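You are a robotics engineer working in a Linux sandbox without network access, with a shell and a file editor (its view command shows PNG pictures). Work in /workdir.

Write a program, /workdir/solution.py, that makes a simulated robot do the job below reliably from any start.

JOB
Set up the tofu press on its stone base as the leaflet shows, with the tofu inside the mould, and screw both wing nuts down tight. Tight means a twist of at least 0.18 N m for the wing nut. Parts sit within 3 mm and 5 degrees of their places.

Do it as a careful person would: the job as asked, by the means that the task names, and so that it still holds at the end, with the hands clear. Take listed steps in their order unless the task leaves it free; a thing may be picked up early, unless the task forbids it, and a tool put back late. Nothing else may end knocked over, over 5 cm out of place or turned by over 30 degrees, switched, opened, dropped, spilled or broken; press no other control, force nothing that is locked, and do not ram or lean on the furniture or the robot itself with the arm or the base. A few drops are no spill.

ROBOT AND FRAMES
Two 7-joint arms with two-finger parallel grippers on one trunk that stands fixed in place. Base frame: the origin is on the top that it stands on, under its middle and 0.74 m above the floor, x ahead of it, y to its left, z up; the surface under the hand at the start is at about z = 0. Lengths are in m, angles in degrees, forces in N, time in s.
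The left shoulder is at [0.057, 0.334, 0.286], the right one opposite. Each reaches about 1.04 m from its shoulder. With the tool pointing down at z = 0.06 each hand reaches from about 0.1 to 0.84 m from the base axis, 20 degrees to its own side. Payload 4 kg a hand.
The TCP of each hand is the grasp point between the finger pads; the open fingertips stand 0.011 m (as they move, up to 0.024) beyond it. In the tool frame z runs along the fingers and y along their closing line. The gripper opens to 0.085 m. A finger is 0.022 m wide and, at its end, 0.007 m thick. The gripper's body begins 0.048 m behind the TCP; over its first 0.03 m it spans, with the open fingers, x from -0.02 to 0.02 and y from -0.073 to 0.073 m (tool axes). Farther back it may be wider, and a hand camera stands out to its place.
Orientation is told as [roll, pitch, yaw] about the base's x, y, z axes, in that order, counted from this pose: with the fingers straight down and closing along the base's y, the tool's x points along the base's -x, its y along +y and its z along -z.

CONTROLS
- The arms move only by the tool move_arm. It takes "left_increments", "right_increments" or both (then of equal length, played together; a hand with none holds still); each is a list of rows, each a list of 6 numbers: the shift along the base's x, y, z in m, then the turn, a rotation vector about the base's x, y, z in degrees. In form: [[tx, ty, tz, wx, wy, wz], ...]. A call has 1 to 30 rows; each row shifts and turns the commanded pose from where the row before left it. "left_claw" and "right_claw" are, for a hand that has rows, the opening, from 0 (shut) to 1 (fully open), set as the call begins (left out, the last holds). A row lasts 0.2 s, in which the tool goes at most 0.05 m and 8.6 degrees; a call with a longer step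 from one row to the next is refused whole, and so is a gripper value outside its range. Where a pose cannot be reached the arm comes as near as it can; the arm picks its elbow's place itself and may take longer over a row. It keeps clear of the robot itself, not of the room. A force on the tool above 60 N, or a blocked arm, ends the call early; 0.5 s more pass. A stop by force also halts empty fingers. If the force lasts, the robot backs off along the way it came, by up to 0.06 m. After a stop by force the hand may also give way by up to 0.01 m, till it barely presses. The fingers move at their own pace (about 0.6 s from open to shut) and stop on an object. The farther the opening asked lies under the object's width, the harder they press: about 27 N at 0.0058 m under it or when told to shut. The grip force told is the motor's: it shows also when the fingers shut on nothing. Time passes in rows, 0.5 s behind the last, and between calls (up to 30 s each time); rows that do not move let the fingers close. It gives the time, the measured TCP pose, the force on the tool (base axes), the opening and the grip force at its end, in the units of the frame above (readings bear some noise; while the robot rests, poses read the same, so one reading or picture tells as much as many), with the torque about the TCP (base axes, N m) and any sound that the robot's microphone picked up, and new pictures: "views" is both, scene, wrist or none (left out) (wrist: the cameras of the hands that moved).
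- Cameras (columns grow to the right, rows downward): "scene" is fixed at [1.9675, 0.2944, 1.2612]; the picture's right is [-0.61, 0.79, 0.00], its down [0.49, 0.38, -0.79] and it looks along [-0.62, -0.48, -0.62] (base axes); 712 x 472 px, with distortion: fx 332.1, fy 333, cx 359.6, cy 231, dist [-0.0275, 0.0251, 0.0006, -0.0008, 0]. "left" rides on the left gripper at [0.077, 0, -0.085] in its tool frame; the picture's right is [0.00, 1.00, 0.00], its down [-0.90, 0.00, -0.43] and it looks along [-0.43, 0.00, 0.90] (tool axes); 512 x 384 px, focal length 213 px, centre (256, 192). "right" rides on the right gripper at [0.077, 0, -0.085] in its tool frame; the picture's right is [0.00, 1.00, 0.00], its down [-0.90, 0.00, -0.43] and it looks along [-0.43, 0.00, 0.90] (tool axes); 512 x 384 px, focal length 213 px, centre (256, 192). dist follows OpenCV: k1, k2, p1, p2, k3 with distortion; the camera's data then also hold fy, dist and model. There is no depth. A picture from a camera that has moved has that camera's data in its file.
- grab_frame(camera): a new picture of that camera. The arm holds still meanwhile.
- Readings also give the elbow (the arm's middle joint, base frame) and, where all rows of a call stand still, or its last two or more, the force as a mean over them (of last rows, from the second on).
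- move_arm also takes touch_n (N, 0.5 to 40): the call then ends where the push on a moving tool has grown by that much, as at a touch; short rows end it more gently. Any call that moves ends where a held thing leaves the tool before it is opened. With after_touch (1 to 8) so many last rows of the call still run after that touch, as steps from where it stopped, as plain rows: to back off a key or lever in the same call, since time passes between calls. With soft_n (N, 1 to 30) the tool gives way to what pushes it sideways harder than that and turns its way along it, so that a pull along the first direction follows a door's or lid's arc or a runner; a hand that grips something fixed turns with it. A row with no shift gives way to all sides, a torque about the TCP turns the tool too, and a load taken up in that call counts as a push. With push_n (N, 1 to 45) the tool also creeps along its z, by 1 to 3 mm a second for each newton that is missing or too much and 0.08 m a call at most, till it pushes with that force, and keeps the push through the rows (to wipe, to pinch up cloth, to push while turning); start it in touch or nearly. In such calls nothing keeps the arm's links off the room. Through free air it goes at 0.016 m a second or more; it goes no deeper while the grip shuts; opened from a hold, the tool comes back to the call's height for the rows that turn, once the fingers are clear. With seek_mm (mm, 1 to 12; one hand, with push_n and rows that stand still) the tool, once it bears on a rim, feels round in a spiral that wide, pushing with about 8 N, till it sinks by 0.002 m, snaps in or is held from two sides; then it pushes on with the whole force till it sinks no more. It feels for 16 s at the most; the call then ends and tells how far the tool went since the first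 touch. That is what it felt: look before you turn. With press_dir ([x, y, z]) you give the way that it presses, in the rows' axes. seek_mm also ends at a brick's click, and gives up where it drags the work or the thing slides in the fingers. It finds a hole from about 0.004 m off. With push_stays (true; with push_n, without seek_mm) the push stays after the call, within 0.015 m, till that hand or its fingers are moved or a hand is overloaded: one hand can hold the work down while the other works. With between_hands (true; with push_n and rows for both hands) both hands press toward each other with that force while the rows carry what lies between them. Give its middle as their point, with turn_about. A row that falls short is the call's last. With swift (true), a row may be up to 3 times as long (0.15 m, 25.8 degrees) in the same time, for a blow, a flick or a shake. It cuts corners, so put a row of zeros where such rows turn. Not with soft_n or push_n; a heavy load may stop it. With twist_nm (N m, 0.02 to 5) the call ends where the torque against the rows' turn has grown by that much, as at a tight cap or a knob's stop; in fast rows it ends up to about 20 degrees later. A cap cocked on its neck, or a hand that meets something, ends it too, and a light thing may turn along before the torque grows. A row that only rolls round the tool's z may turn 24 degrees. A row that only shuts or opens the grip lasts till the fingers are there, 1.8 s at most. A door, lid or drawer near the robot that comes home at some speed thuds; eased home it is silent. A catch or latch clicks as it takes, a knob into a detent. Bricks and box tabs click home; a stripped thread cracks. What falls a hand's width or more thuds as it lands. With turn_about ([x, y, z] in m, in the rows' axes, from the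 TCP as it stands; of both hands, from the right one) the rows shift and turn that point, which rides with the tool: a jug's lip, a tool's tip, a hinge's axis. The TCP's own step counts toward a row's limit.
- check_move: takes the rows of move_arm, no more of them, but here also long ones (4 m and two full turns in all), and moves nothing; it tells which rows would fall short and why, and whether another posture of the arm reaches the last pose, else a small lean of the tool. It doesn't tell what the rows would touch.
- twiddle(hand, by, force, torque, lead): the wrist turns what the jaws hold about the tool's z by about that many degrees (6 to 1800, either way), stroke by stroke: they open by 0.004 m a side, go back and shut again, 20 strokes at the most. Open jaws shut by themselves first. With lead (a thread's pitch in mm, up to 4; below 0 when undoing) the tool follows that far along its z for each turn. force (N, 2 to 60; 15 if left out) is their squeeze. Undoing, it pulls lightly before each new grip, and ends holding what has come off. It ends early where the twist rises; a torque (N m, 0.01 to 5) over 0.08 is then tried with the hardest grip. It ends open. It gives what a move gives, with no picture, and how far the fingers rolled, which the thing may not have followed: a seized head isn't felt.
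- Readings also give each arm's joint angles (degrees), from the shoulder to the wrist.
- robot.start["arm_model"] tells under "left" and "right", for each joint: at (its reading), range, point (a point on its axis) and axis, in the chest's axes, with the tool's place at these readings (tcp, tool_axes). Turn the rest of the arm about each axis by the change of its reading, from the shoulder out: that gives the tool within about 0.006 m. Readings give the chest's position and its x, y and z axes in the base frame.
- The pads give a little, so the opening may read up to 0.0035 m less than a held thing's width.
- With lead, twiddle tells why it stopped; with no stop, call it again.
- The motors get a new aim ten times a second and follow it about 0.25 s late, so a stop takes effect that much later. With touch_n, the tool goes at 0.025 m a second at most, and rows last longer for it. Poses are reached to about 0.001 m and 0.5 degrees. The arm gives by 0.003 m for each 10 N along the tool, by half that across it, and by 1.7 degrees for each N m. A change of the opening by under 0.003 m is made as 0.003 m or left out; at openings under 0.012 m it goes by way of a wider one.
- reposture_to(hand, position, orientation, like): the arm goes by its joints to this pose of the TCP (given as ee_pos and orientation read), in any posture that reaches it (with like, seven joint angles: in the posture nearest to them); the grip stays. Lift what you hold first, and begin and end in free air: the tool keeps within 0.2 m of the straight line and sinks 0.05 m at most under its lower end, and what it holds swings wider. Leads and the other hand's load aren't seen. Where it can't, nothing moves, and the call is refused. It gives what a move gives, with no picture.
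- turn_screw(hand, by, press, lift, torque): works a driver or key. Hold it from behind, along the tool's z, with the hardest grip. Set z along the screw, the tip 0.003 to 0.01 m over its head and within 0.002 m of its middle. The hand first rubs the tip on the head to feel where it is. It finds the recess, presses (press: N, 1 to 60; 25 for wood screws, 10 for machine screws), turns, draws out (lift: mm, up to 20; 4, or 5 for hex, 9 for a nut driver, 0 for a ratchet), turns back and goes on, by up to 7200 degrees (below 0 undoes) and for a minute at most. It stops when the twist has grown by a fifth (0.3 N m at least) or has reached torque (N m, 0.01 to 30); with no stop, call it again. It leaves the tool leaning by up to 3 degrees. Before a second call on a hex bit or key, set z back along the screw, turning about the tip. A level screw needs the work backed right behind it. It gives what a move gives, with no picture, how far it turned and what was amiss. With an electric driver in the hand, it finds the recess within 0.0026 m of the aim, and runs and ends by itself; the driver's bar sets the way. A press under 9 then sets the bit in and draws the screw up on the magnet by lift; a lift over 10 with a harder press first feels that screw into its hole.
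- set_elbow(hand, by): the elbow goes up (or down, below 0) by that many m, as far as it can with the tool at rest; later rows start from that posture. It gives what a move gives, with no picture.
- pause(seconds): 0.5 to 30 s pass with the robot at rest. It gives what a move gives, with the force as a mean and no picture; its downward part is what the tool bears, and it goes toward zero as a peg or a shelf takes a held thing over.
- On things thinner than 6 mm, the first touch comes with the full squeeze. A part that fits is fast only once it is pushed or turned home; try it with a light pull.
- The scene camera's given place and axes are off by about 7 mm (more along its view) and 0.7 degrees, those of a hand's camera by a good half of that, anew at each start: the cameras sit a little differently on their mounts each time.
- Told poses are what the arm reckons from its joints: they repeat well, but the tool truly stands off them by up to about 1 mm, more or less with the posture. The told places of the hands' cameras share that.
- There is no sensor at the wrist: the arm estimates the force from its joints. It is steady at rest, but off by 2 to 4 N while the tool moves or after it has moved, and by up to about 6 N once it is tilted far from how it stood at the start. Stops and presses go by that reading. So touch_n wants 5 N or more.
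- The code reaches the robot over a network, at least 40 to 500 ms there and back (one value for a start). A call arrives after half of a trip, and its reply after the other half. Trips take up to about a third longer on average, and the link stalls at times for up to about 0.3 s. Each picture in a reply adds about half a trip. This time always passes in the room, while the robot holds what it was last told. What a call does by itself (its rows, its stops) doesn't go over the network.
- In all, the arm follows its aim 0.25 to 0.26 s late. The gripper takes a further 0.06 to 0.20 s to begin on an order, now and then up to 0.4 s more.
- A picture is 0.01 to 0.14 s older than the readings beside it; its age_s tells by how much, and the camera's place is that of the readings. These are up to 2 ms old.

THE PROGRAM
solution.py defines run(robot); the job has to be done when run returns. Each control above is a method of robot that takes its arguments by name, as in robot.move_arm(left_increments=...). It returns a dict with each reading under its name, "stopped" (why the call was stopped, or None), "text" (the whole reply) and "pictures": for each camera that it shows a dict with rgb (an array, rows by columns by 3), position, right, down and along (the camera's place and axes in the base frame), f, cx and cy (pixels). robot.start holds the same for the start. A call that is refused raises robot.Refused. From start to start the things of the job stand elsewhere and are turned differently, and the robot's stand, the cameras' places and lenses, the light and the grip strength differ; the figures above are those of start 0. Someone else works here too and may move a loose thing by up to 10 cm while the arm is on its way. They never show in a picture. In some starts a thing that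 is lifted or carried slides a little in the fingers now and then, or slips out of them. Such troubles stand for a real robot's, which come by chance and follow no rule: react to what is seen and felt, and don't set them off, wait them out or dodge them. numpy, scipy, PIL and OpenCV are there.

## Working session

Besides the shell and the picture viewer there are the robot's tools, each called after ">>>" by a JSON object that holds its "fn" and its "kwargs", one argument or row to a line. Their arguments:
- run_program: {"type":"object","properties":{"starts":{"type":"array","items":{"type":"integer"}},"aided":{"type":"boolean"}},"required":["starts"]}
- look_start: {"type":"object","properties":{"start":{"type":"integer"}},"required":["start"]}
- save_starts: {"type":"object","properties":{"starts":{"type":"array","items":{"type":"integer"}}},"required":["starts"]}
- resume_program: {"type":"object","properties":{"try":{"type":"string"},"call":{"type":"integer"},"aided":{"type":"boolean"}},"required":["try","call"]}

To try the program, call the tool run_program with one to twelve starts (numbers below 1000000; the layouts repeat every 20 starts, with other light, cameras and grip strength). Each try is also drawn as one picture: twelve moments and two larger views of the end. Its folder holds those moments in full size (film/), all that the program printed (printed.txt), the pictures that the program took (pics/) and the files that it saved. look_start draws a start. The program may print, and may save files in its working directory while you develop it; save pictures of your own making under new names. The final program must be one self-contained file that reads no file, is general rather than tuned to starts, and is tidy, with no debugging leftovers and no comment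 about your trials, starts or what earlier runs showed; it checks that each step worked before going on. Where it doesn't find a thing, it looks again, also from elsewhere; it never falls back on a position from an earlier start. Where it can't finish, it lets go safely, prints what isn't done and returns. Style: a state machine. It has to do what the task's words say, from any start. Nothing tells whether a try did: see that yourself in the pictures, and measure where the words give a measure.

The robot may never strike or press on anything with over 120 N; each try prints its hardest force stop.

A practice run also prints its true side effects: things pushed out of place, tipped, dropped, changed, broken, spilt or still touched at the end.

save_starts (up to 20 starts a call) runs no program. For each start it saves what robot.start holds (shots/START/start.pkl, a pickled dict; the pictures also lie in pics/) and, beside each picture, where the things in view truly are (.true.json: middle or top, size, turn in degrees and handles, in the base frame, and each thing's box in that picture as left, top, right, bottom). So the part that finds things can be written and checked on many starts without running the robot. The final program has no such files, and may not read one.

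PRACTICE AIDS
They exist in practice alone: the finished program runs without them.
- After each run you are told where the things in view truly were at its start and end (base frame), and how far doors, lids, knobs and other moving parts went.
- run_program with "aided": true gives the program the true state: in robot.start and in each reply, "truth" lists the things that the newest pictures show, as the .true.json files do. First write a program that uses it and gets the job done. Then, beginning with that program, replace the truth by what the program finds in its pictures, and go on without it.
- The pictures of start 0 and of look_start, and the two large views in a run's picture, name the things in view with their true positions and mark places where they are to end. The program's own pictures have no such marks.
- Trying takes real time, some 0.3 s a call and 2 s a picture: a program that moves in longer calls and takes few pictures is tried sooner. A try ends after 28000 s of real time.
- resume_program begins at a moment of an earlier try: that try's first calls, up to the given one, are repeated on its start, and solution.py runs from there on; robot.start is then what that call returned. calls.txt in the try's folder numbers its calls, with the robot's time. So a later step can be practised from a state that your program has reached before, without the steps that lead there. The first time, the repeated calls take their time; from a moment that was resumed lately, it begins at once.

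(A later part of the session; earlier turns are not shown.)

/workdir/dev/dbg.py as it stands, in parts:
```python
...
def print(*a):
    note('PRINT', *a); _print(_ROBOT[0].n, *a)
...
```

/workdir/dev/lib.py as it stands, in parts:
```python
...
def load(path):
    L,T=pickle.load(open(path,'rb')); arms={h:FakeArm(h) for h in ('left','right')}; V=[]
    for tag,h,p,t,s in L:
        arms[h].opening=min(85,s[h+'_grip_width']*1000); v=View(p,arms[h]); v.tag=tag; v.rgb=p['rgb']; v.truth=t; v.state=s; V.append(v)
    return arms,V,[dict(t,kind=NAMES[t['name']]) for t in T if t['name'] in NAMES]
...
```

```bash
cd /workdir; cat d; cat dev/dbg.py; grep -ah "PRINT" runs/0[3-5]*/notes.txt | grep -aE "slipped|left the tool" | sed -E 's/ +/ /g; s/.*PRINT //' | cut -d: -f1 | sort | uniq -c
```

```text
#!/bin/bash
# ./d SEED 'kind','kind' : dbg build that drops those parts once
cd /workdir; (echo; echo "DROP_SEED=$1; DROP_KINDS=[$2]"; cat dev/drop.py) > /tmp/drop_.py; ./build.sh dbg /tmp/drop_.py


import pickle as _pickle, time as _time
np.set_printoptions(precision=2, suppress=True, linewidth=200)
import os, copy as _copy
_LOG, _OUT, _ROBOT, _JOB, _SNAP = [], [], [], [], {}
def _snap():
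    j = _JOB[0]; b = j.bench
    _SNAP[_ROBOT[0].n] = _copy.deepcopy(dict(todo=j.todo, arm=j.arms.index(j.arm), arms=[(a.mount, a.grey, a.offsets) for a in j.arms],
        bench={k: [(t.kind, t.pose) for t in getattr(b, k)] for k in ('furnishings', 'loose', 'press', 'stands')}))
def _restore(j, spy):
    n, s = _pickle.load(open('/workdir/resume.pkl', 'rb')); spy.n = n
    j.todo = s['todo']; j.arm = j.arms[s['arm']]; j.uncalibrated = []
    for a, (a.mount, a.grey, a.offsets) in zip(j.arms, s['arms']): a.outline_margin = 1.5 * MM
    for k, L in s['bench'].items(): setattr(j.bench, k.replace('keep_out','stands'), [Thing(*t) for t in L if t[0] != 'surroundings'])
    for t in j.bench.things: j.bench.make_room(t)
def note(*a):
    if a[0] == 'next_part' and _JOB[0].placed is None: _snap()
    with open('notes.txt', 'a') as f: f.write('%4d ' % _ROBOT[0].n + ' '.join('%.2f' % x if isinstance(x, float) else str(x) for x in a).replace('np.float64','') + '\n')
def record(view, things):
    _LOG.append(dict(n=view.n, hand=view.arm.name, camera=view.camera, told=view.told, error=view.error, mount=view.arm.mount, things=[(t.kind, t.pose.copy()) for t in things]))
_NAMES={'stone press base':'base','drain board':'drain board','block of tofu':'tofu','pressing board':'pressing board','round pressure block':'block','press crossbar':'crossbar','long mould board':'long board','short mould board':'short board','wing nut':'wing nut'}
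def TRUTH(view, part):
    T = [t for t in (_ROBOT[0].pics[view.n][2] or []) if _NAMES.get(t['name']) == part.kind]
    if not T: return ''
    t = min(T, key=lambda t: np.linalg.norm(t['centre'] - part.centre))
    return 'T%s/%d' % (np.int32(np.round((t['centre'] - part.centre) * 1000)), t['tilt'])
class _Spy:
    def __init__(s, robot):
        s.r = robot; s.Refused = robot.Refused; s.start = robot.start; s.n = 0; s.pics = {}; s.last = robot.start
    def __getattr__(s, name):
        def call(**k):
            s.n += 1
            o = getattr(s.r, name)(**k)
            if name == 'grab_frame':
                s.pics[s.n] = (k['camera'], {a: b for a, b in o['pictures'][k['camera']].items() if a != 'rgb'}, o.get('truth'), {a: b for a, b in s.last.items() if a not in ('pictures', 'text', 'arm_model', 'truth')})
            elif name == 'check_move':
                if 'short' in o['text']: note('   check:', o['text'][:200])
            else:
                s.last = o
                if o['stopped'] and 'as much as was asked' not in o['stopped']: note('   stop:', o['stopped'])
                for line in o['text'].split('\n'):
                    if 'sound' in line or 'heard' in line: note('   SOUND', line)
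            return o
        return call
_init = View.__init__
def _view_init(self, picture, arm):
    _init(self, picture, arm); self.n = _ROBOT[0].n
View.__init__ = _view_init
_print = print
def print(*a):
    note('PRINT', *a); _print(_ROBOT[0].n, *a)
_run = run
def run(robot):
    spy = _Spy(robot); _ROBOT[:] = [spy]; t0 = _time.process_time()
    try:
        _JOB.append(Job(spy))
        if os.path.exists('/workdir/resume.pkl') and robot.start['time'] > 1:
            _restore(_JOB[0], spy)
        _JOB[0].run()
    finally:
        note('cpu', _time.process_time() - t0, 'MB', __import__('resource').getrusage(0).ru_maxrss / 1e3)
        _pickle.dump((spy.pics, _LOG), open('log.pkl', 'wb')); _pickle.dump(_SNAP, open('snap.pkl', 'wb'))
      2 block
      3 crossbar
      4 drain board
      7 long board
      5 pressing board
      5 short board
      8 tofu
     18 wing nut
```

```bash
cd /workdir; cat dev/drop.py; ./d 11 "'short board','tofu','wing nut'"
```

```text
# development only: lets each listed part fall once, somewhere on its way, to practise the recovery
_DROPS = set(DROP_KINDS); _rng = np.random.default_rng(DROP_SEED)
_go = Arm.go
def _go_drop(self, *waypoints, opening=None, stride=0.035, swing=7.0):
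    load = getattr(self, 'load', None)
    if load and len(waypoints) > 1 and load.kind in _DROPS:
        _DROPS.discard(load.kind)
        rows = rows_through(self.route(waypoints, stride, swing)); k = _rng.integers(2, max(3, min(len(rows) - 4, 16)))
        self.play(rows[:k]); self.play(rows[k:k + 2], self.opening + 14); self.set_opening(0)
        note('DROPPED', load.kind, k, len(rows), self.pose[:3, 3] * 1000)
        raise Trouble('dropped on purpose')
    return _go(self, *waypoints, opening=opening, stride=stride, swing=swing)
Arm.go = _go_drop
```

>>> {"fn": "run_program", "kwargs": {
  "starts": [81,82,84,86,87,89],
  "aided": true
}}

```text
start 81: the program ran to its end; ended at 2112 s after 1093 calls; force stops 0; side effects: none; picture: runs/054_start81/film.png
truly, at the start (base frame, m): stone press base middle [0.501, 0.011, 0.076], turned 166.0 degrees; drain board middle [0.622, -0.267, 0.019], turned 93.0 degrees; block of tofu middle [0.513, -0.323, 0.023], turned 93.0 degrees; pressing board middle [0.432, -0.327, 0.024], turned 93.0 degrees; round pressure block middle [0.317, -0.356, 0.018], turned 30.0 degrees; press crossbar middle [0.525, 0.4, 0.02], turned -180.0 degrees; long mould board middle [0.54, 0.28, 0.035], turned 90.0 degrees; short mould board middle [0.64, 0.28, 0.035], turned 90.0 degrees; long mould board middle [0.49, 0.28, 0.035], turned 90.0 degrees; short mould board middle [0.59, 0.28, 0.035], turned 90.0 degrees; wing nut middle [0.413, -0.171, 0.014], turned 108.0 degrees; wing nut middle [0.442, 0.32, 0.014], turned 24.0 degrees; tofu tray middle [0.542, -0.271, 0.007], turned 93.0 degrees; tofu press leaflet middle [0.233, 0.017, 0.133], turned 91.0 degrees; mould board tray middle [0.525, 0.315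, 0.009], turned 90.0 degrees
truly, at the end (base frame, m): stone press base middle [0.502, 0.011, 0.076], turned 166.0 degrees; drain board middle [0.501, 0.01, 0.036], turned 166.0 degrees; pressing board middle [0.501, 0.009, 0.093], turned 167.0 degrees; round pressure block middle [0.501, 0.009, 0.102], turned 23.0 degrees; press crossbar middle [0.502, 0.011, 0.127], turned 166.0 degrees; long mould board middle [0.509, 0.043, 0.06], turned 166.0 degrees; short mould board middle [0.447, 0.023, 0.06], turned 76.0 degrees; long mould board middle [0.493, -0.023, 0.06], turned 166.0 degrees; short mould board middle [0.555, -0.004, 0.06], turned 76.0 degrees; wing nut middle [0.4, 0.036, 0.146], turned 69.0 degrees; wing nut middle [0.603, -0.013, 0.146], turned -29.0 degrees; patchwork cloth middle [0.32, 0.583, 0.024], its own corners [[0.317, 0.595, 0.006], [0.35, 0.699, 0.006], [0.291, 0.547, 0.031], [0.352, 0.53, 0.014]], 15% lying open; flat bamboo basket middle [0.345, 0.595, 0.018], turned 90.0 degrees; mould board tray middle [0.525, 0.315, 0.009], turned 90.0 degrees; tofu tray middle [0.542, -0.271, 0.007], turned 93.0 degrees
131 tofu: dropped on purpose
138 tofu: it is not seen between the fingers
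153 tofu: it is not where it was seen
364 short board: dropped on purpose
739 wing nut: dropped on purpose
1093 The press is set up and both nuts are tight.

start 82: the program ran to its end; ended at 2803 s after 1520 calls; force stops 0; side effects: none; picture: runs/054_start82/film.png
truly, at the start (base frame, m): stone press base middle [0.501, 0.053, 0.076], turned 171.0 degrees; drain board middle [0.579, -0.257, 0.019], turned 91.0 degrees; block of tofu middle [0.468, -0.309, 0.023], turned 91.0 degrees; pressing board middle [0.287, -0.287, 0.019], turned 132.0 degrees; round pressure block middle [0.479, -0.182, 0.023], turned 123.0 degrees; press crossbar middle [0.475, 0.45, 0.02], turned -180.0 degrees; long mould board middle [0.49, 0.33, 0.035], turned 90.0 degrees; short mould board middle [0.59, 0.33, 0.035], turned 90.0 degrees; long mould board middle [0.44, 0.33, 0.035], turned 90.0 degrees; short mould board middle [0.54, 0.33, 0.035], turned 90.0 degrees; wing nut middle [0.354, -0.16, 0.014], turned 177.0 degrees; wing nut middle [0.403, 0.335, 0.014], turned 67.0 degrees; tofu tray middle [0.499, -0.259, 0.007], turned 91.0 degrees; mould board tray middle [0.475, 0.365, 0.009], turned 90.0 degrees; tofu press leaflet middle [0.186, 0.041, 0.133], turned 91.0 degrees
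truly, at the end (base frame, m): stone press base middle [0.501, 0.053, 0.076], turned 171.0 degrees; drain board middle [0.501, 0.052, 0.036], turned -9.0 degrees; pressing board middle [0.503, 0.053, 0.093], turned -9.0 degrees; round pressure block middle [0.502, 0.052, 0.102], turned 115.0 degrees; press crossbar middle [0.501, 0.053, 0.127], turned 171.0 degrees; long mould board middle [0.496, 0.019, 0.06], turned 171.0 degrees; short mould board middle [0.555, 0.044, 0.06], turned 81.0 degrees; long mould board middle [0.507, 0.086, 0.06], turned 171.0 degrees; short mould board middle [0.448, 0.061, 0.06], turned 81.0 degrees; wing nut middle [0.603, 0.036, 0.146], turned 180.0 degrees; wing nut middle [0.398, 0.069, 0.146], turned 32.0 degrees; mould board tray middle [0.536, 0.367, 0.009], turned 92.0 degrees; patchwork cloth middle [0.27, 0.633, 0.024], its own corners [[0.267, 0.645, 0.006], [0.3, 0.749, 0.006], [0.241, 0.596, 0.031], [0.301, 0.58, 0.014]], 15% lying open; flat bamboo basket middle [0.295, 0.645, 0.018], turned 90.0 degrees; tofu tray middle [0.499, -0.259, 0.007], turned 91.0 degrees
139 tofu: dropped on purpose
161 tofu: it does not sit in its place
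169 tofu: it is not where it was seen
379 short board: dropped on purpose
408 short board: it is not where it was seen
422 short board: the fingers met something
442 short board: the fingers closed on nothing
470 short board: the fingers met something
488 short board: the fingers closed on nothing
509 short board: it is not where it was seen
534 short board: the fingers closed on nothing
663 short board: it is not where it was seen
681 short board: it is not where it was seen
1023 wing nut: dropped on purpose
1192 wing nut: the right hand did not reach its goal (stopped in row 5 (right hand): the held thing left the tool; the commanded pose is now the measured one)
1252 wing nut: the left hand did not reach its goal (stopped in row 19 (left hand): the held thing left the tool; the commanded pose is now the measured one)
1317 wing nut: the right hand did not reach its goal (stopped in row 15 (right hand): the held thing left the tool; the commanded pose is now the measured one)
1520 The press is set up and both nuts are tight.

start 84: the program ran to its end; ended at 2130 s after 1259 calls; force stops 0; side effects: none; picture: runs/054_start84/film.png
truly, at the start (base frame, m): stone press base middle [0.513, -0.023, 0.076], turned 168.0 degrees; drain board middle [0.57, -0.319, 0.019], turned 92.0 degrees; block of tofu middle [0.459, -0.372, 0.023], turned 92.0 degrees; pressing board middle [0.378, -0.374, 0.024], turned 92.0 degrees; round pressure block middle [0.453, -0.252, 0.023], turned 92.0 degrees; press crossbar middle [0.475, 0.35, 0.02], turned -180.0 degrees; long mould board middle [0.49, 0.23, 0.035], turned 90.0 degrees; short mould board middle [0.59, 0.23, 0.035], turned 90.0 degrees; long mould board middle [0.44, 0.23, 0.035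], turned 90.0 degrees; short mould board middle [0.54, 0.23, 0.035], turned 90.0 degrees; wing nut middle [0.258, -0.3, 0.009], turned -87.0 degrees; wing nut middle [0.34, 0.16, 0.014], turned 29.0 degrees; tofu tray middle [0.49, -0.321, 0.007], turned 92.0 degrees; mould board tray middle [0.475, 0.265, 0.009], turned 90.0 degrees; tofu press leaflet middle [0.184, 0.001, 0.133], turned 93.0 degrees
truly, at the end (base frame, m): stone press base middle [0.513, -0.023, 0.076], turned 168.0 degrees; drain board middle [0.514, -0.024, 0.036], turned 168.0 degrees; block of tofu middle [0.514, -0.024, 0.056], turned 168.0 degrees; pressing board middle [0.517, -0.026, 0.093], turned 168.0 degrees; round pressure block middle [0.517, -0.025, 0.102], turned 85.0 degrees; press crossbar middle [0.514, -0.024, 0.127], turned 168.0 degrees; long mould board middle [0.508, -0.058, 0.06], turned 168.0 degrees; short mould board middle [0.461, -0.013, 0.06], turned 78.0 degrees; long mould board middle [0.522, 0.009, 0.06], turned 168.0 degrees; short mould board middle [0.569, -0.036, 0.06], turned 78.0 degrees; wing nut middle [0.615, -0.045, 0.146], turned -128.0 degrees; wing nut middle [0.412, -0.001, 0.146], turned 111.0 degrees; patchwork cloth middle [0.27, 0.533, 0.024], its own corners [[0.267, 0.545, 0.006], [0.3, 0.649, 0.006], [0.241, 0.496, 0.031], [0.302, 0.48, 0.014]], 15% lying open; flat bamboo basket middle [0.295, 0.545, 0.018], turned 90.0 degrees; tofu tray middle [0.49, -0.321, 0.007], turned 92.0 degrees; mould board tray middle [0.475, 0.265, 0.009], turned 90.0 degrees
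137 tofu: dropped on purpose
144 tofu: it is not seen between the fingers
159 tofu: it is not where it was seen
251 long board: it slipped out of the fingers
413 short board: dropped on purpose
916 wing nut: dropped on purpose
1259 The press is set up and both nuts are tight.

start 86: the program ran to its end; ended at 2113 s after 1187 calls; force stops 0; side effects: none; picture: runs/054_start86/film.png
truly, at the start (base frame, m): stone press base middle [0.468, -0.025, 0.076], turned -92.0 degrees; drain board middle [0.569, -0.316, 0.019], turned 95.0 degrees; block of tofu middle [0.462, -0.375, 0.023], turned 95.0 degrees; pressing board middle [0.381, -0.382, 0.024], turned 95.0 degrees; round pressure block middle [0.467, -0.262, 0.023], turned 90.0 degrees; press crossbar middle [0.547, 0.369, 0.02], turned -175.0 degrees; long mould board middle [0.49, 0.23, 0.035], turned 90.0 degrees; short mould board middle [0.59, 0.23, 0.035], turned 90.0 degrees; long mould board middle [0.44, 0.23, 0.035], turned 90.0 degrees; short mould board middle [0.54, 0.23, 0.035], turned 90.0 degrees; wing nut middle [0.346, -0.295, 0.014], turned 165.0 degrees; wing nut middle [0.383, 0.167, 0.014], turned -30.0 degrees; mould board tray middle [0.475, 0.265, 0.009], turned 90.0 degrees; tofu press leaflet middle [0.199, -0.037, 0.133], turned 89.0 degrees; tofu tray middle [0.49, -0.323, 0.007], turned 95.0 degrees
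truly, at the end (base frame, m): stone press base middle [0.468, -0.024, 0.076], turned -92.0 degrees; drain board middle [0.469, -0.025, 0.036], turned 88.0 degrees; pressing board middle [0.47, -0.025, 0.093], turned 87.0 degrees; round pressure block middle [0.47, -0.025, 0.102], turned 110.0 degrees; press crossbar middle [0.468, -0.024, 0.127], turned 88.0 degrees; long mould board middle [0.503, -0.027, 0.06], turned 87.0 degrees; short mould board middle [0.466, -0.08, 0.06], turned 177.0 degrees; long mould board middle [0.435, -0.023, 0.06], turned 87.0 degrees; short mould board middle [0.471, 0.03, 0.06], turned 177.0 degrees; wing nut middle [0.472, 0.079, 0.146], turned 153.0 degrees; wing nut middle [0.464, -0.128, 0.146], turned -45.0 degrees; patchwork cloth middle [0.271, 0.533, 0.024], its own corners [[0.268, 0.545, 0.006], [0.3, 0.649, 0.006], [0.241, 0.496, 0.031], [0.302, 0.48, 0.014]], 15% lying open; flat bamboo basket middle [0.295, 0.545, 0.018], turned 90.0 degrees; tofu tray middle [0.49, -0.323, 0.007], turned 95.0 degrees; mould board tray middle [0.475, 0.264, 0.009], turned 90.0 degrees
132 tofu: dropped on purpose
140 tofu: it is not seen between the fingers
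156 tofu: it is not where it was seen
277 long board: the press is no longer where it was seen
429 short board: dropped on purpose
809 wing nut: dropped on purpose
1187 The press is set up and both nuts are tight.

start 87: the program ran to its end; ended at 2022 s after 1197 calls; force stops 0; side effects: none; picture: runs/054_start87/film.png
truly, at the start (base frame, m): stone press base middle [0.515, 0.017, 0.076], turned -36.0 degrees; drain board middle [0.618, -0.279, 0.019], turned 94.0 degrees; block of tofu middle [0.509, -0.336, 0.023], turned 94.0 degrees; pressing board middle [0.428, -0.342, 0.024], turned 94.0 degrees; round pressure block middle [0.515, -0.207, 0.023], turned 121.0 degrees; press crossbar middle [0.525, 0.4, 0.02], turned -180.0 degrees; long mould board middle [0.54, 0.28, 0.035], turned 90.0 degrees; short mould board middle [0.64, 0.28, 0.035], turned 90.0 degrees; long mould board middle [0.49, 0.28, 0.035], turned 90.0 degrees; short mould board middle [0.59, 0.28, 0.035], turned 90.0 degrees; wing nut middle [0.39, -0.189, 0.014], turned 100.0 degrees; wing nut middle [0.436, 0.211, 0.014], turned -141.0 degrees; mould board tray middle [0.525, 0.315, 0.009], turned 90.0 degrees; tofu press leaflet middle [0.248, -0.018, 0.133], turned 91.0 degrees; tofu tray middle [0.538, -0.284, 0.007], turned 94.0 degrees; patchwork cloth middle [0.321, 0.583, 0.024], its own corners [[0.318, 0.595, 0.006], [0.35, 0.699, 0.006], [0.291, 0.546, 0.031], [0.352, 0.53, 0.014]], 15% lying open
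truly, at the end (base frame, m): stone press base middle [0.515, 0.017, 0.076], turned -36.0 degrees; drain board middle [0.515, 0.017, 0.036], turned 144.0 degrees; pressing board middle [0.515, 0.017, 0.093], turned 144.0 degrees; round pressure block middle [0.515, 0.016, 0.102], turned 144.0 degrees; press crossbar middle [0.515, 0.016, 0.127], turned 144.0 degrees; long mould board middle [0.495, -0.011, 0.06], turned 144.0 degrees; short mould board middle [0.47, 0.048, 0.06], turned 53.0 degrees; long mould board middle [0.536, 0.043, 0.06], turned 144.0 degrees; short mould board middle [0.56, -0.016, 0.06], turned 53.0 degrees; wing nut middle [0.431, 0.078, 0.146], turned 64.0 degrees; wing nut middle [0.599, -0.044, 0.146], turned 62.0 degrees; patchwork cloth middle [0.321, 0.583, 0.024], its own corners [[0.318, 0.595, 0.006], [0.35, 0.699, 0.006], [0.291, 0.546, 0.031], [0.352, 0.53, 0.014]], 15% lying open; flat bamboo basket middle [0.345, 0.595, 0.018], turned 90.0 degrees; mould board tray middle [0.525, 0.315, 0.009], turned 90.0 degrees; tofu tray middle [0.538, -0.284, 0.007], turned 94.0 degrees
131 tofu: dropped on purpose
156 tofu: it does not go home
171 tofu: it is not where it was seen
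322 long board: it slipped out of the fingers
425 short board: dropped on purpose
801 wing nut: dropped on purpose
1197 The press is set up and both nuts are tight.

start 89: the program ran to its end; ended at 1967 s after 1051 calls; force stops 0; side effects: none; picture: runs/054_start89/film.png
truly, at the start (base frame, m): stone press base middle [0.522, 0.015, 0.076], turned -62.0 degrees; drain board middle [0.574, -0.282, 0.019], turned 91.0 degrees; block of tofu middle [0.463, -0.334, 0.023], turned 91.0 degrees; pressing board middle [0.376, -0.216, 0.024], turned -92.0 degrees; round pressure block middle [0.477, -0.214, 0.023], turned -2.0 degrees; press crossbar middle [0.45, 0.406, 0.02], turned -180.0 degrees; long mould board middle [0.49, 0.28, 0.035], turned 90.0 degrees; short mould board middle [0.59, 0.28, 0.035], turned 90.0 degrees; long mould board middle [0.44, 0.28, 0.035], turned 90.0 degrees; short mould board middle [0.54, 0.28, 0.035], turned 90.0 degrees; wing nut middle [0.272, -0.292, 0.009], turned 71.0 degrees; wing nut middle [0.34, 0.326, 0.014], turned 10.0 degrees; mould board tray middle [0.475, 0.315, 0.009], turned 90.0 degrees; tofu tray middle [0.494, -0.284, 0.007], turned 91.0 degrees; tofu press leaflet middle [0.189, 0.014, 0.133], turned 88.0 degrees
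truly, at the end (base frame, m): stone press base middle [0.522, 0.015, 0.076], turned -62.0 degrees; drain board middle [0.522, 0.016, 0.036], turned 118.0 degrees; pressing board middle [0.523, 0.016, 0.093], turned -62.0 degrees; round pressure block middle [0.523, 0.017, 0.102], turned -3.0 degrees; press crossbar middle [0.522, 0.014, 0.127], turned 118.0 degrees; long mould board middle [0.492, -0.001, 0.06], turned 118.0 degrees; short mould board middle [0.549, -0.033, 0.06], turned 29.0 degrees; long mould board middle [0.552, 0.032, 0.06], turned 118.0 degrees; short mould board middle [0.496, 0.064, 0.06], turned 29.0 degrees; wing nut middle [0.473, 0.107, 0.146], turned 33.0 degrees; wing nut middle [0.571, -0.076, 0.146], turned -46.0 degrees; patchwork cloth middle [0.27, 0.583, 0.024], its own corners [[0.267, 0.595, 0.006], [0.3, 0.699, 0.006], [0.241, 0.546, 0.031], [0.302, 0.53, 0.014]], 15% lying open; flat bamboo basket middle [0.295, 0.595, 0.018], turned 90.0 degrees; mould board tray middle [0.475, 0.315, 0.009], turned 90.0 degrees; tofu tray middle [0.494, -0.284, 0.007], turned 91.0 degrees
134 tofu: dropped on purpose
141 tofu: it is not seen between the fingers
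156 tofu: it is not where it was seen
380 short board: dropped on purpose
730 wing nut: dropped on purpose
1051 The press is set up and both nuts are tight.
```

```bash
cd /workdir; cat > dev/t12.py <<'E'
import sys,glob,pickle,numpy as np
np.set_printoptions(precision=1,suppress=True,linewidth=200)
first=True
for pat in sys.argv[1:]:
  for d in sorted(glob.glob(f'/workdir/runs/{pat}_*')):
    try: P,R=pickle.load(open(d+'/log.pkl','rb'))
    except Exception: continue
    ns=sorted(P); last={}
    for n in ns:
        T=P[n][2] or []
        b=[t for t in T if t['name']=='stone press base']
        if not b: continue
        b=b[0]
        if first: print(b); first=False
        a=np.radians(b['turn'] if 'turn' in b else b['yaw']); c,s=np.cos(a),np.sin(a)
        L={}
        for t in T:
            r=(np.array(t['centre'])-b['centre'])*1000
            if t is not b and np.hypot(*r[:2])<110 and 'tray' not in t['name']: L.setdefault(t['name'],[]).append(np.array([c*r[0]+s*r[1],-s*r[0]+c*r[1]]))
        for k,v in L.items():
            if 'mould' in k and len(v)<2 or 'nut' in k: continue
            last[k]=np.mean(v,0)
    print(d[-11:],' '.join('%s%s'%(k.split()[-1 if 'tofu' in k or 'cross' in k or 'round' in k else 0][:5],last[k]) for k in ('drain board','block of tofu','long mould board','short mould board','pressing board','round pressure block') if k in last))
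E
python dev/t12.py 045 053 054
```

```text
{'name': 'stone press base', 'centre': [0.467, 0.01, 0.076], 'size': [0.25, 0.15, 0.153], 'yaw': -156.0, 'tilt': 0, 'foot_top_z': [0.0, 0.153]}
045_start16 drain[-0.9  0.4] tofu[-1.3 -0.5] long[-0.3  0.7] short[-0.3  0.7] press[0. 0.] block[0. 0.]
045_start29 drain[0. 0.] tofu[0.5 0.9] long[ 0.4 -0.2] short[0.7 0.2] press[0.5 0.9] block[0.5 0.9]
045_start31 drain[0. 0.] tofu[-0.8  0.6] long[-0.4  0.3] short[-0.1  0.7] press[0.6 0.8] block[0. 0.]
045_start34 drain[-0.5 -1.3] tofu[0. 0.] long[-0.  -1.1] short[ 0.6 -1.4] press[-0.5 -1.3] block[ 0.4 -0.9]
045_start38 drain[0. 0.] tofu[0. 0.] long[ 0.1 -0.5] short[ 0.6 -0.9] press[ 1.1 -0.9] block[ 1.1 -0.9]
045_start52 drain[0. 0.] tofu[0. 0.] long[-0.6 -0.8] short[-0.9 -1.2] press[-0.6 -0.8] block[-0.6 -0.8]
045_start53 drain[0. 0.] tofu[1.  0.2] long[ 1.2 -0.7] short[ 0.7 -0.9] press[ 1.2 -0.7] block[ 0.4 -1.9]
045_start70 drain[1. 1.] tofu[1. 1.] long[1. 1.] short[1.5 0.9] press[1. 1.] block[1. 1.]
053_start60 drain[ 1.3 -0.6] tofu[0.9 0.3] long[ 0.3 -0.9] short[ 0.5 -1.4] press[ 2.6 -1.2] block[ 2.6 -1.2]
053_start63 drain[0. 0.] tofu[0. 0.] long[-0.9  0.6] short[-1.5  0.2] press[-1.   0.1] block[-1.   0.1]
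053_start69 drain[0. 0.] tofu[0.5 0.9] long[0.2 0.4] short[0.9 0.6] press[0.5 0.9] block[-0.4  1.4]
053_start71 drain[0. 0.] tofu[0. 0.] long[0. 0.] short[1.  0.5] press[-0.3  1.4] block[-0.3  1.4]
053_start72 drain[0. 0.] tofu[0. 0.] long[-0.2 -1.1] short[-0.5 -1.5] press[-0.6 -0.8] block[-1.4 -0.2]
053_start74 drain[0. 0.] tofu[0.5 1.3] long[ 0.9 -0.7] short[ 1.3 -0.5] press[0. 0.] block[0. 0.]
053_start77 drain[ 0.6 -0.8] tofu[ 1.4 -0.2] long[ 0.2 -1.1] short[-0.2 -1.4] press[ 0.6 -0.8] block[ 0.6 -0.8]
053_start78 drain[ 1.1 -0.9] tofu[-0.1  1. ] long[ 0.7 -1.4] short[ 0.7 -1.4] press[ 1.1 -0.9] block[ 1.3 -1.8]
054_start81 drain[0.7 1.2] tofu[1.  0.2] long[0.7 1.2] short[0.6 1.7] press[0.5 2.2] block[0.5 2.2]
054_start82 drain[-0.2  1. ] tofu[-0.2  1. ] long[-0.6  0.4] short[-0.6  0.4] press[-2.  -0.3] block[-1.1  0.8]
054_start84 drain[-1.2  0.8] tofu[-1.2  0.8] long[-2.3  1.1] short[-2.3  1.1] press[-4.5  2.1] block[-4.3  1.1]
054_start86 drain[1. 1.] tofu[1. 1.] long[1. 1.] short[1.  0.5] press[0.9 2. ] block[0.9 2. ]
054_start87 drain[0. 0.] tofu[0. 0.] long[ 1.  -0.5] short[ 0.6 -0.8] press[0. 0.] block[ 0.6 -0.8]
054_start89 drain[-0.9  0.5] tofu[-0.4  1.4] long[-0.4  0.2] short[-0.2  0.7] press[-0.4  1.4] block[-1.3  1.8]
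```

```bash
cd /workdir; python - <<'E'
import pickle,numpy as np
P,R=pickle.load(open('runs/054_start82/log.pkl','rb')); prev=None
for n in sorted(P):
    for t in P[n][2] or []:
        if t['name']=='mould board tray':
            c=np.array(t['centre'])
            if prev is None or np.linalg.norm(c-prev)>0.002: print(n,c); prev=c
E
./n 054_start82 375 700 "$(cat X)|stray|stroke|slides|twists|watch|check" | cut -c1-170 | head -60
```

```text
5 [0.475 0.365 0.009]
449 [0.493 0.365 0.009]
494 [0.514 0.365 0.009]
540 [0.537 0.366 0.009]
 379 DROPPED short board 3 21 [540.69 338.33 185.77]
 379 PRINT short board: dropped on purpose
 381 look_nearby short board
 399 examine 0.88 [561.45 329.14 29.99] [-0. 0.89 0.46] T[0 0 1]/62
 408 examine 0.49 [622.96 335.38 31.56] [-0.01 0.04 1.] T[-30 -5 3]/9
 408 PRINT short board: it is not where it was seen
 408 look_nearby short board
 417 examine 0.71 [561.76 328.85 29.91] [-0. 0.89 0.46] T[-1 0 1]/62
 417 plan [('left', 'put down', (17.875), 31, [479, 150, 5])]
 422 PRINT short board: the fingers met something
 433 examine 0.69 [561.72 329.1 29.61] [-0. 0.89 0.45] T[-1 0 1]/63
 433 plan [('right', 'put down', (16.875), 15, [579, -50, 5])]
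 442 pick 0.84 [0.96 -1.15 -1.53] 0.00 27.40 [-3.2 0.4 1.] T[0 2 1]/63
 442 PRINT short board: the fingers closed on nothing
 444 look_nearby short board
 464 examine 0.76 [582.26 334.71 32.84] [0.14 0.89 0.42] T[0 0 1]/65
 464 plan [('left', 'pass on', (12.875), 27, [427, 188, 84]), ('right', 'fit', 4, 52, [448, 61, 28])]
 470 PRINT short board: the fingers met something
 481 examine 0.83 [582.67 336.59 28.54] [-0. 0.92 0.4] T[-1 -1 1]/66
 481 plan [('left', 'put down', (15.875), 56, [478, 209, 5])]
 488 pick 0.86 [0.25 0.59 -1.37] 0.00 32.00 [0.7 -0.3 -0.9] T[-1 -1 1]/66
 488 PRINT short board: the fingers closed on nothing
 490 look_nearby short board
 490 look_around short board
 500 crossbar [(0.88), (0.7), (0.7), (0.66)] [509.82 450.12 18.28]
 500 short board [(0.51), (0.39), (0.37)] [642.85 335.2 34.46]
 500 short board [] 
 500 wing nut [(0.84), (0.36)] [438.03 331.25 12.97]
 500 short board [] 
 509 examine 0.51 [639.72 335.43 35.89] [-0. 0.08 1.] T[-5 0 2]/13
 509 PRINT short board: it is not where it was seen
 509 look_nearby short board
 527 examine 0.79 [601.74 331.28 28.66] [-0. 0.91 0.42] T[-1 0 1]/65
 527 plan [('left', 'pass on', (11.25), 50, [510, 280, 89]), ('right', 'fit', 4, 52, [448, 61, 28])]
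 534 pick 0.85 [-0.35 0.09 0.78] 0.00 33.70 [-3. -0.5 4.3] T[-1 -1 1]/65
 534 PRINT short board: the fingers closed on nothing
 536 look_nearby short board
 536 look_around short board
 546 crossbar [(0.81)] [532.32 451.87 18.46]
 546 short board [] 
 546 short board [] 
 546 wing nut [(0.85), (0.41)] [461.61 333.35 13.04]
 546 short board [] 
 555 examine 0.85 [626.97 332.69 25.94] [-0. 0.97 0.26] T[-1 0 1]/75
 555 plan [('left', 'put down', (15.875), 51, [493, 150, 5])]
 562 pick 0.90 [-0.83 -0.09 -0.3] 60.00 41.60 [-0.6 -0.2 -2.2] T[-1 0 1]/75
 566 put_down short board
 575 examine 0.79 [498.79 179.5 3.75] [0. 1. -0.] T[-1 0 1]/90
 575 plan [('left', 'pass on', (11.25), 28, [427, 188, 84]), ('right', 'fit', 4, 52, [448, 61, 28])]
 582 pick 0.85 [0.36 -0.48 0.79] 60.00 41.40 [1. 1.1 -1.8] T[-1 0 1]/90
 588 take_over short board
 595 pick 0.66 [-0.11 0.44 0.27] 10.00 41.40 [-2.9 2. 1.2] T[0 1 2]/30
 604 spot [465 202 167] [-0.23 -0.86 -0.46]
 646 INSPECT short board 0.83 [-0.81 -0.19 -0.58] [0.13 0.3 -0.01] T[0 1 1]/0
 646 look_around short board
 657 crossbar [(0.76)] [531.56 451.54 19.23]
 657 short board [(0.47), (0.38)] [378.77 339.77 36.05]
 657 wing nut [(0.88), (0.38)] [460.05 333.58 13.35]
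 663 examine 0.30 [382.26 383.04 33.73] [-0. 0.02 1.] T[296 -46 -14]/97
 663 PRINT short board: it is not where it was seen
```

```bash
cd /workdir; S=1.4 python dev/show.py 054_start82 405 408; cat dev/t8.py; cat dev/lib.py | head -40; ./n 054_start84 0 760 "$(cat X)|stray|stroke|slides|twists|check" | grep -aE "INSPECT|BLOCK" | cut -c1-150
```

```text
# t8.py RUN SNAP call call call : find_stray on logged views
import sys; args=sys.argv[1:]; sys.argv=['x',args[0]]; __name__='x'
exec(open('/workdir/dev/show.py').read())
S=pickle.load(open(run+'/snap.pkl','rb')); s=S[max(k for k in S if k<=int(args[1]))]; kind=s['todo'][0]
V=[view(int(k))[0] for k in args[1:]]
for v in V: v.arm.grey=s['arms'][int(v.arm.name=='left')][1]
b=Bench()
for k,L in s['bench'].items(): setattr(b,k.replace('keep_out','stands'),[Thing(*t) for t in L])
T=[t for v in V for t in v.truth or [] if NAMES.get(t['name'])==kind]
cand=[t for t in b.loose if t.kind==kind]; aim=np.mean([v.camera[:3,3]+v.camera[:3,2]*(0.02-v.camera[2,3])/v.camera[2,2] for v in V],0)
lost=min(cand,key=lambda t:np.linalg.norm(t.centre-aim)); b.loose.remove(lost)
def TRUTH(v,p):
    t=min(T,key=lambda t:np.linalg.norm(t['centre']-p.centre)); return 'T%s/%d'%(np.int32(np.round((t['centre']-p.centre)*1000)),t['tilt'])
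seen=set()
def note(*a):
    l=' '.join('%.2f'%x if isinstance(x,float) else str(x) for x in a[2:])
    if l not in seen: seen.add(l); print(a[1],l)
t=time.time(); b.find_stray(V,kind,aim*(1,1,0),0.14); print(kind,'%.0fs'%(time.time()-t))
import glob,pickle,time,sys
exec(''.join(open(f).read() for f in sorted(glob.glob('/workdir/src/*.py'))))
np.set_printoptions(precision=2,suppress=True,linewidth=170)
class FakeArm:
    def __init__(s,name): s.name=name; s.mount=CAMERA; s.outline_margin=8*MM; s.opening=85
NAMES={'stone press base':'base','drain board':'drain board','block of tofu':'tofu','pressing board':'pressing board','round pressure block':'block','press crossbar':'crossbar','long mould board':'long board','short mould board':'short board','wing nut':'wing nut','mould board tray':'tray','tofu tray':'tray','tofu press leaflet':'leaflet'}
def load(path):
    L,T=pickle.load(open(path,'rb')); arms={h:FakeArm(h) for h in ('left','right')}; V=[]
    for tag,h,p,t,s in L:
        arms[h].opening=min(85,s[h+'_grip_width']*1000); v=View(p,arms[h]); v.tag=tag; v.rgb=p['rgb']; v.truth=t; v.state=s; V.append(v)
    return arms,V,[dict(t,kind=NAMES[t['name']]) for t in T if t['name'] in NAMES]
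def draw(v,things,scale=3,scene=None,crop=True,hand=False,col=(0,255,0)):
    im=cv2.resize(np.ascontiguousarray(v.rgb[:,:,::-1]),None,fx=scale,fy=scale,interpolation=cv2.INTER_CUBIC); A=[]
    for t in things:
        i=v.visible_edges(t,scene or things)
        if len(i): A.append(v.project(apply(t.pose,t.shape.points[i]))[0])
    if hand:
        sh=Shape(v.hand_shape.solids[2:],spacing=2); A.append(v.project(apply(v.hand,sh.points[v.facing_edges(sh,v.hand)]))[0].clip(-5,600))
    if not A: return im
    p=(np.vstack(A)+.5)*scale-.5
    for a in p: cv2.circle(im,tuple(np.round(a*8).astype(int)),6,col,-1,cv2.LINE_AA,3)
    if not crop: return im
    lo=np.maximum(p.min(0)-30,0).astype(int); hi=(p.max(0)+30).astype(int)
    return im[lo[1]:hi[1],lo[0]:hi[0]]
def tile(ims,W=2000):
    rows=[];cur=[];w=0
    for im in ims:
        if w+im.shape[1]>W and cur: rows.append(cur);cur=[];w=0
        cur.append(im);w+=im.shape[1]
    rows.append(cur); WW=max(sum(i.shape[1] for i in r) for r in rows); out=[]
    for r in rows:
        o=np.zeros((max(i.shape[0] for i in r),WW,3),np.uint8);x=0
        for i in r: o[:i.shape[0],x:x+i.shape[1]]=i;x+=i.shape[1]
        out.append(o)
    return np.vstack(out)
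 114 INSPECT drain board 0.85 [0.11 0.49 -0.35] [0.03 -0.01 -0.02] T[0 1 1]/0
 233 INSPECT tofu 0.83 [0.16 0.13 -0.61] [0.49 -0.38 -0.34] T[0 1 1]/0
 325 INSPECT long board 0.74 [-0.67 0.17 0.22] [-0.15 0.14 0.18] T[0 1 1]/0
 394 INSPECT long board 0.77 [-0.47 0.36 -0.37] [-0.01 0.34 -0.22] T[-1 1 2]/0
 503 BLOCKED 27.77
 550 INSPECT short board 0.81 [-0.19 0.84 -0.22] [0.35 -0.06 -0.02] T[0 2 1]/0
 604 BLOCKED 27.65
 631 BLOCKED 28.05
 644 INSPECT short board 0.84 [0.17 0.06 -0.23] [0.09 0.09 0.09] T[0 2 1]/0
 697 INSPECT pressing board 0.86 [-0.55 -0.22 -0.35] [0.57 -0.49 -0.09] T[0 1 2]/0
 748 INSPECT block 0.84 [0.11 0.19 0.93] [0.14 0.35 -0.03] T[0 1 0]/0
```

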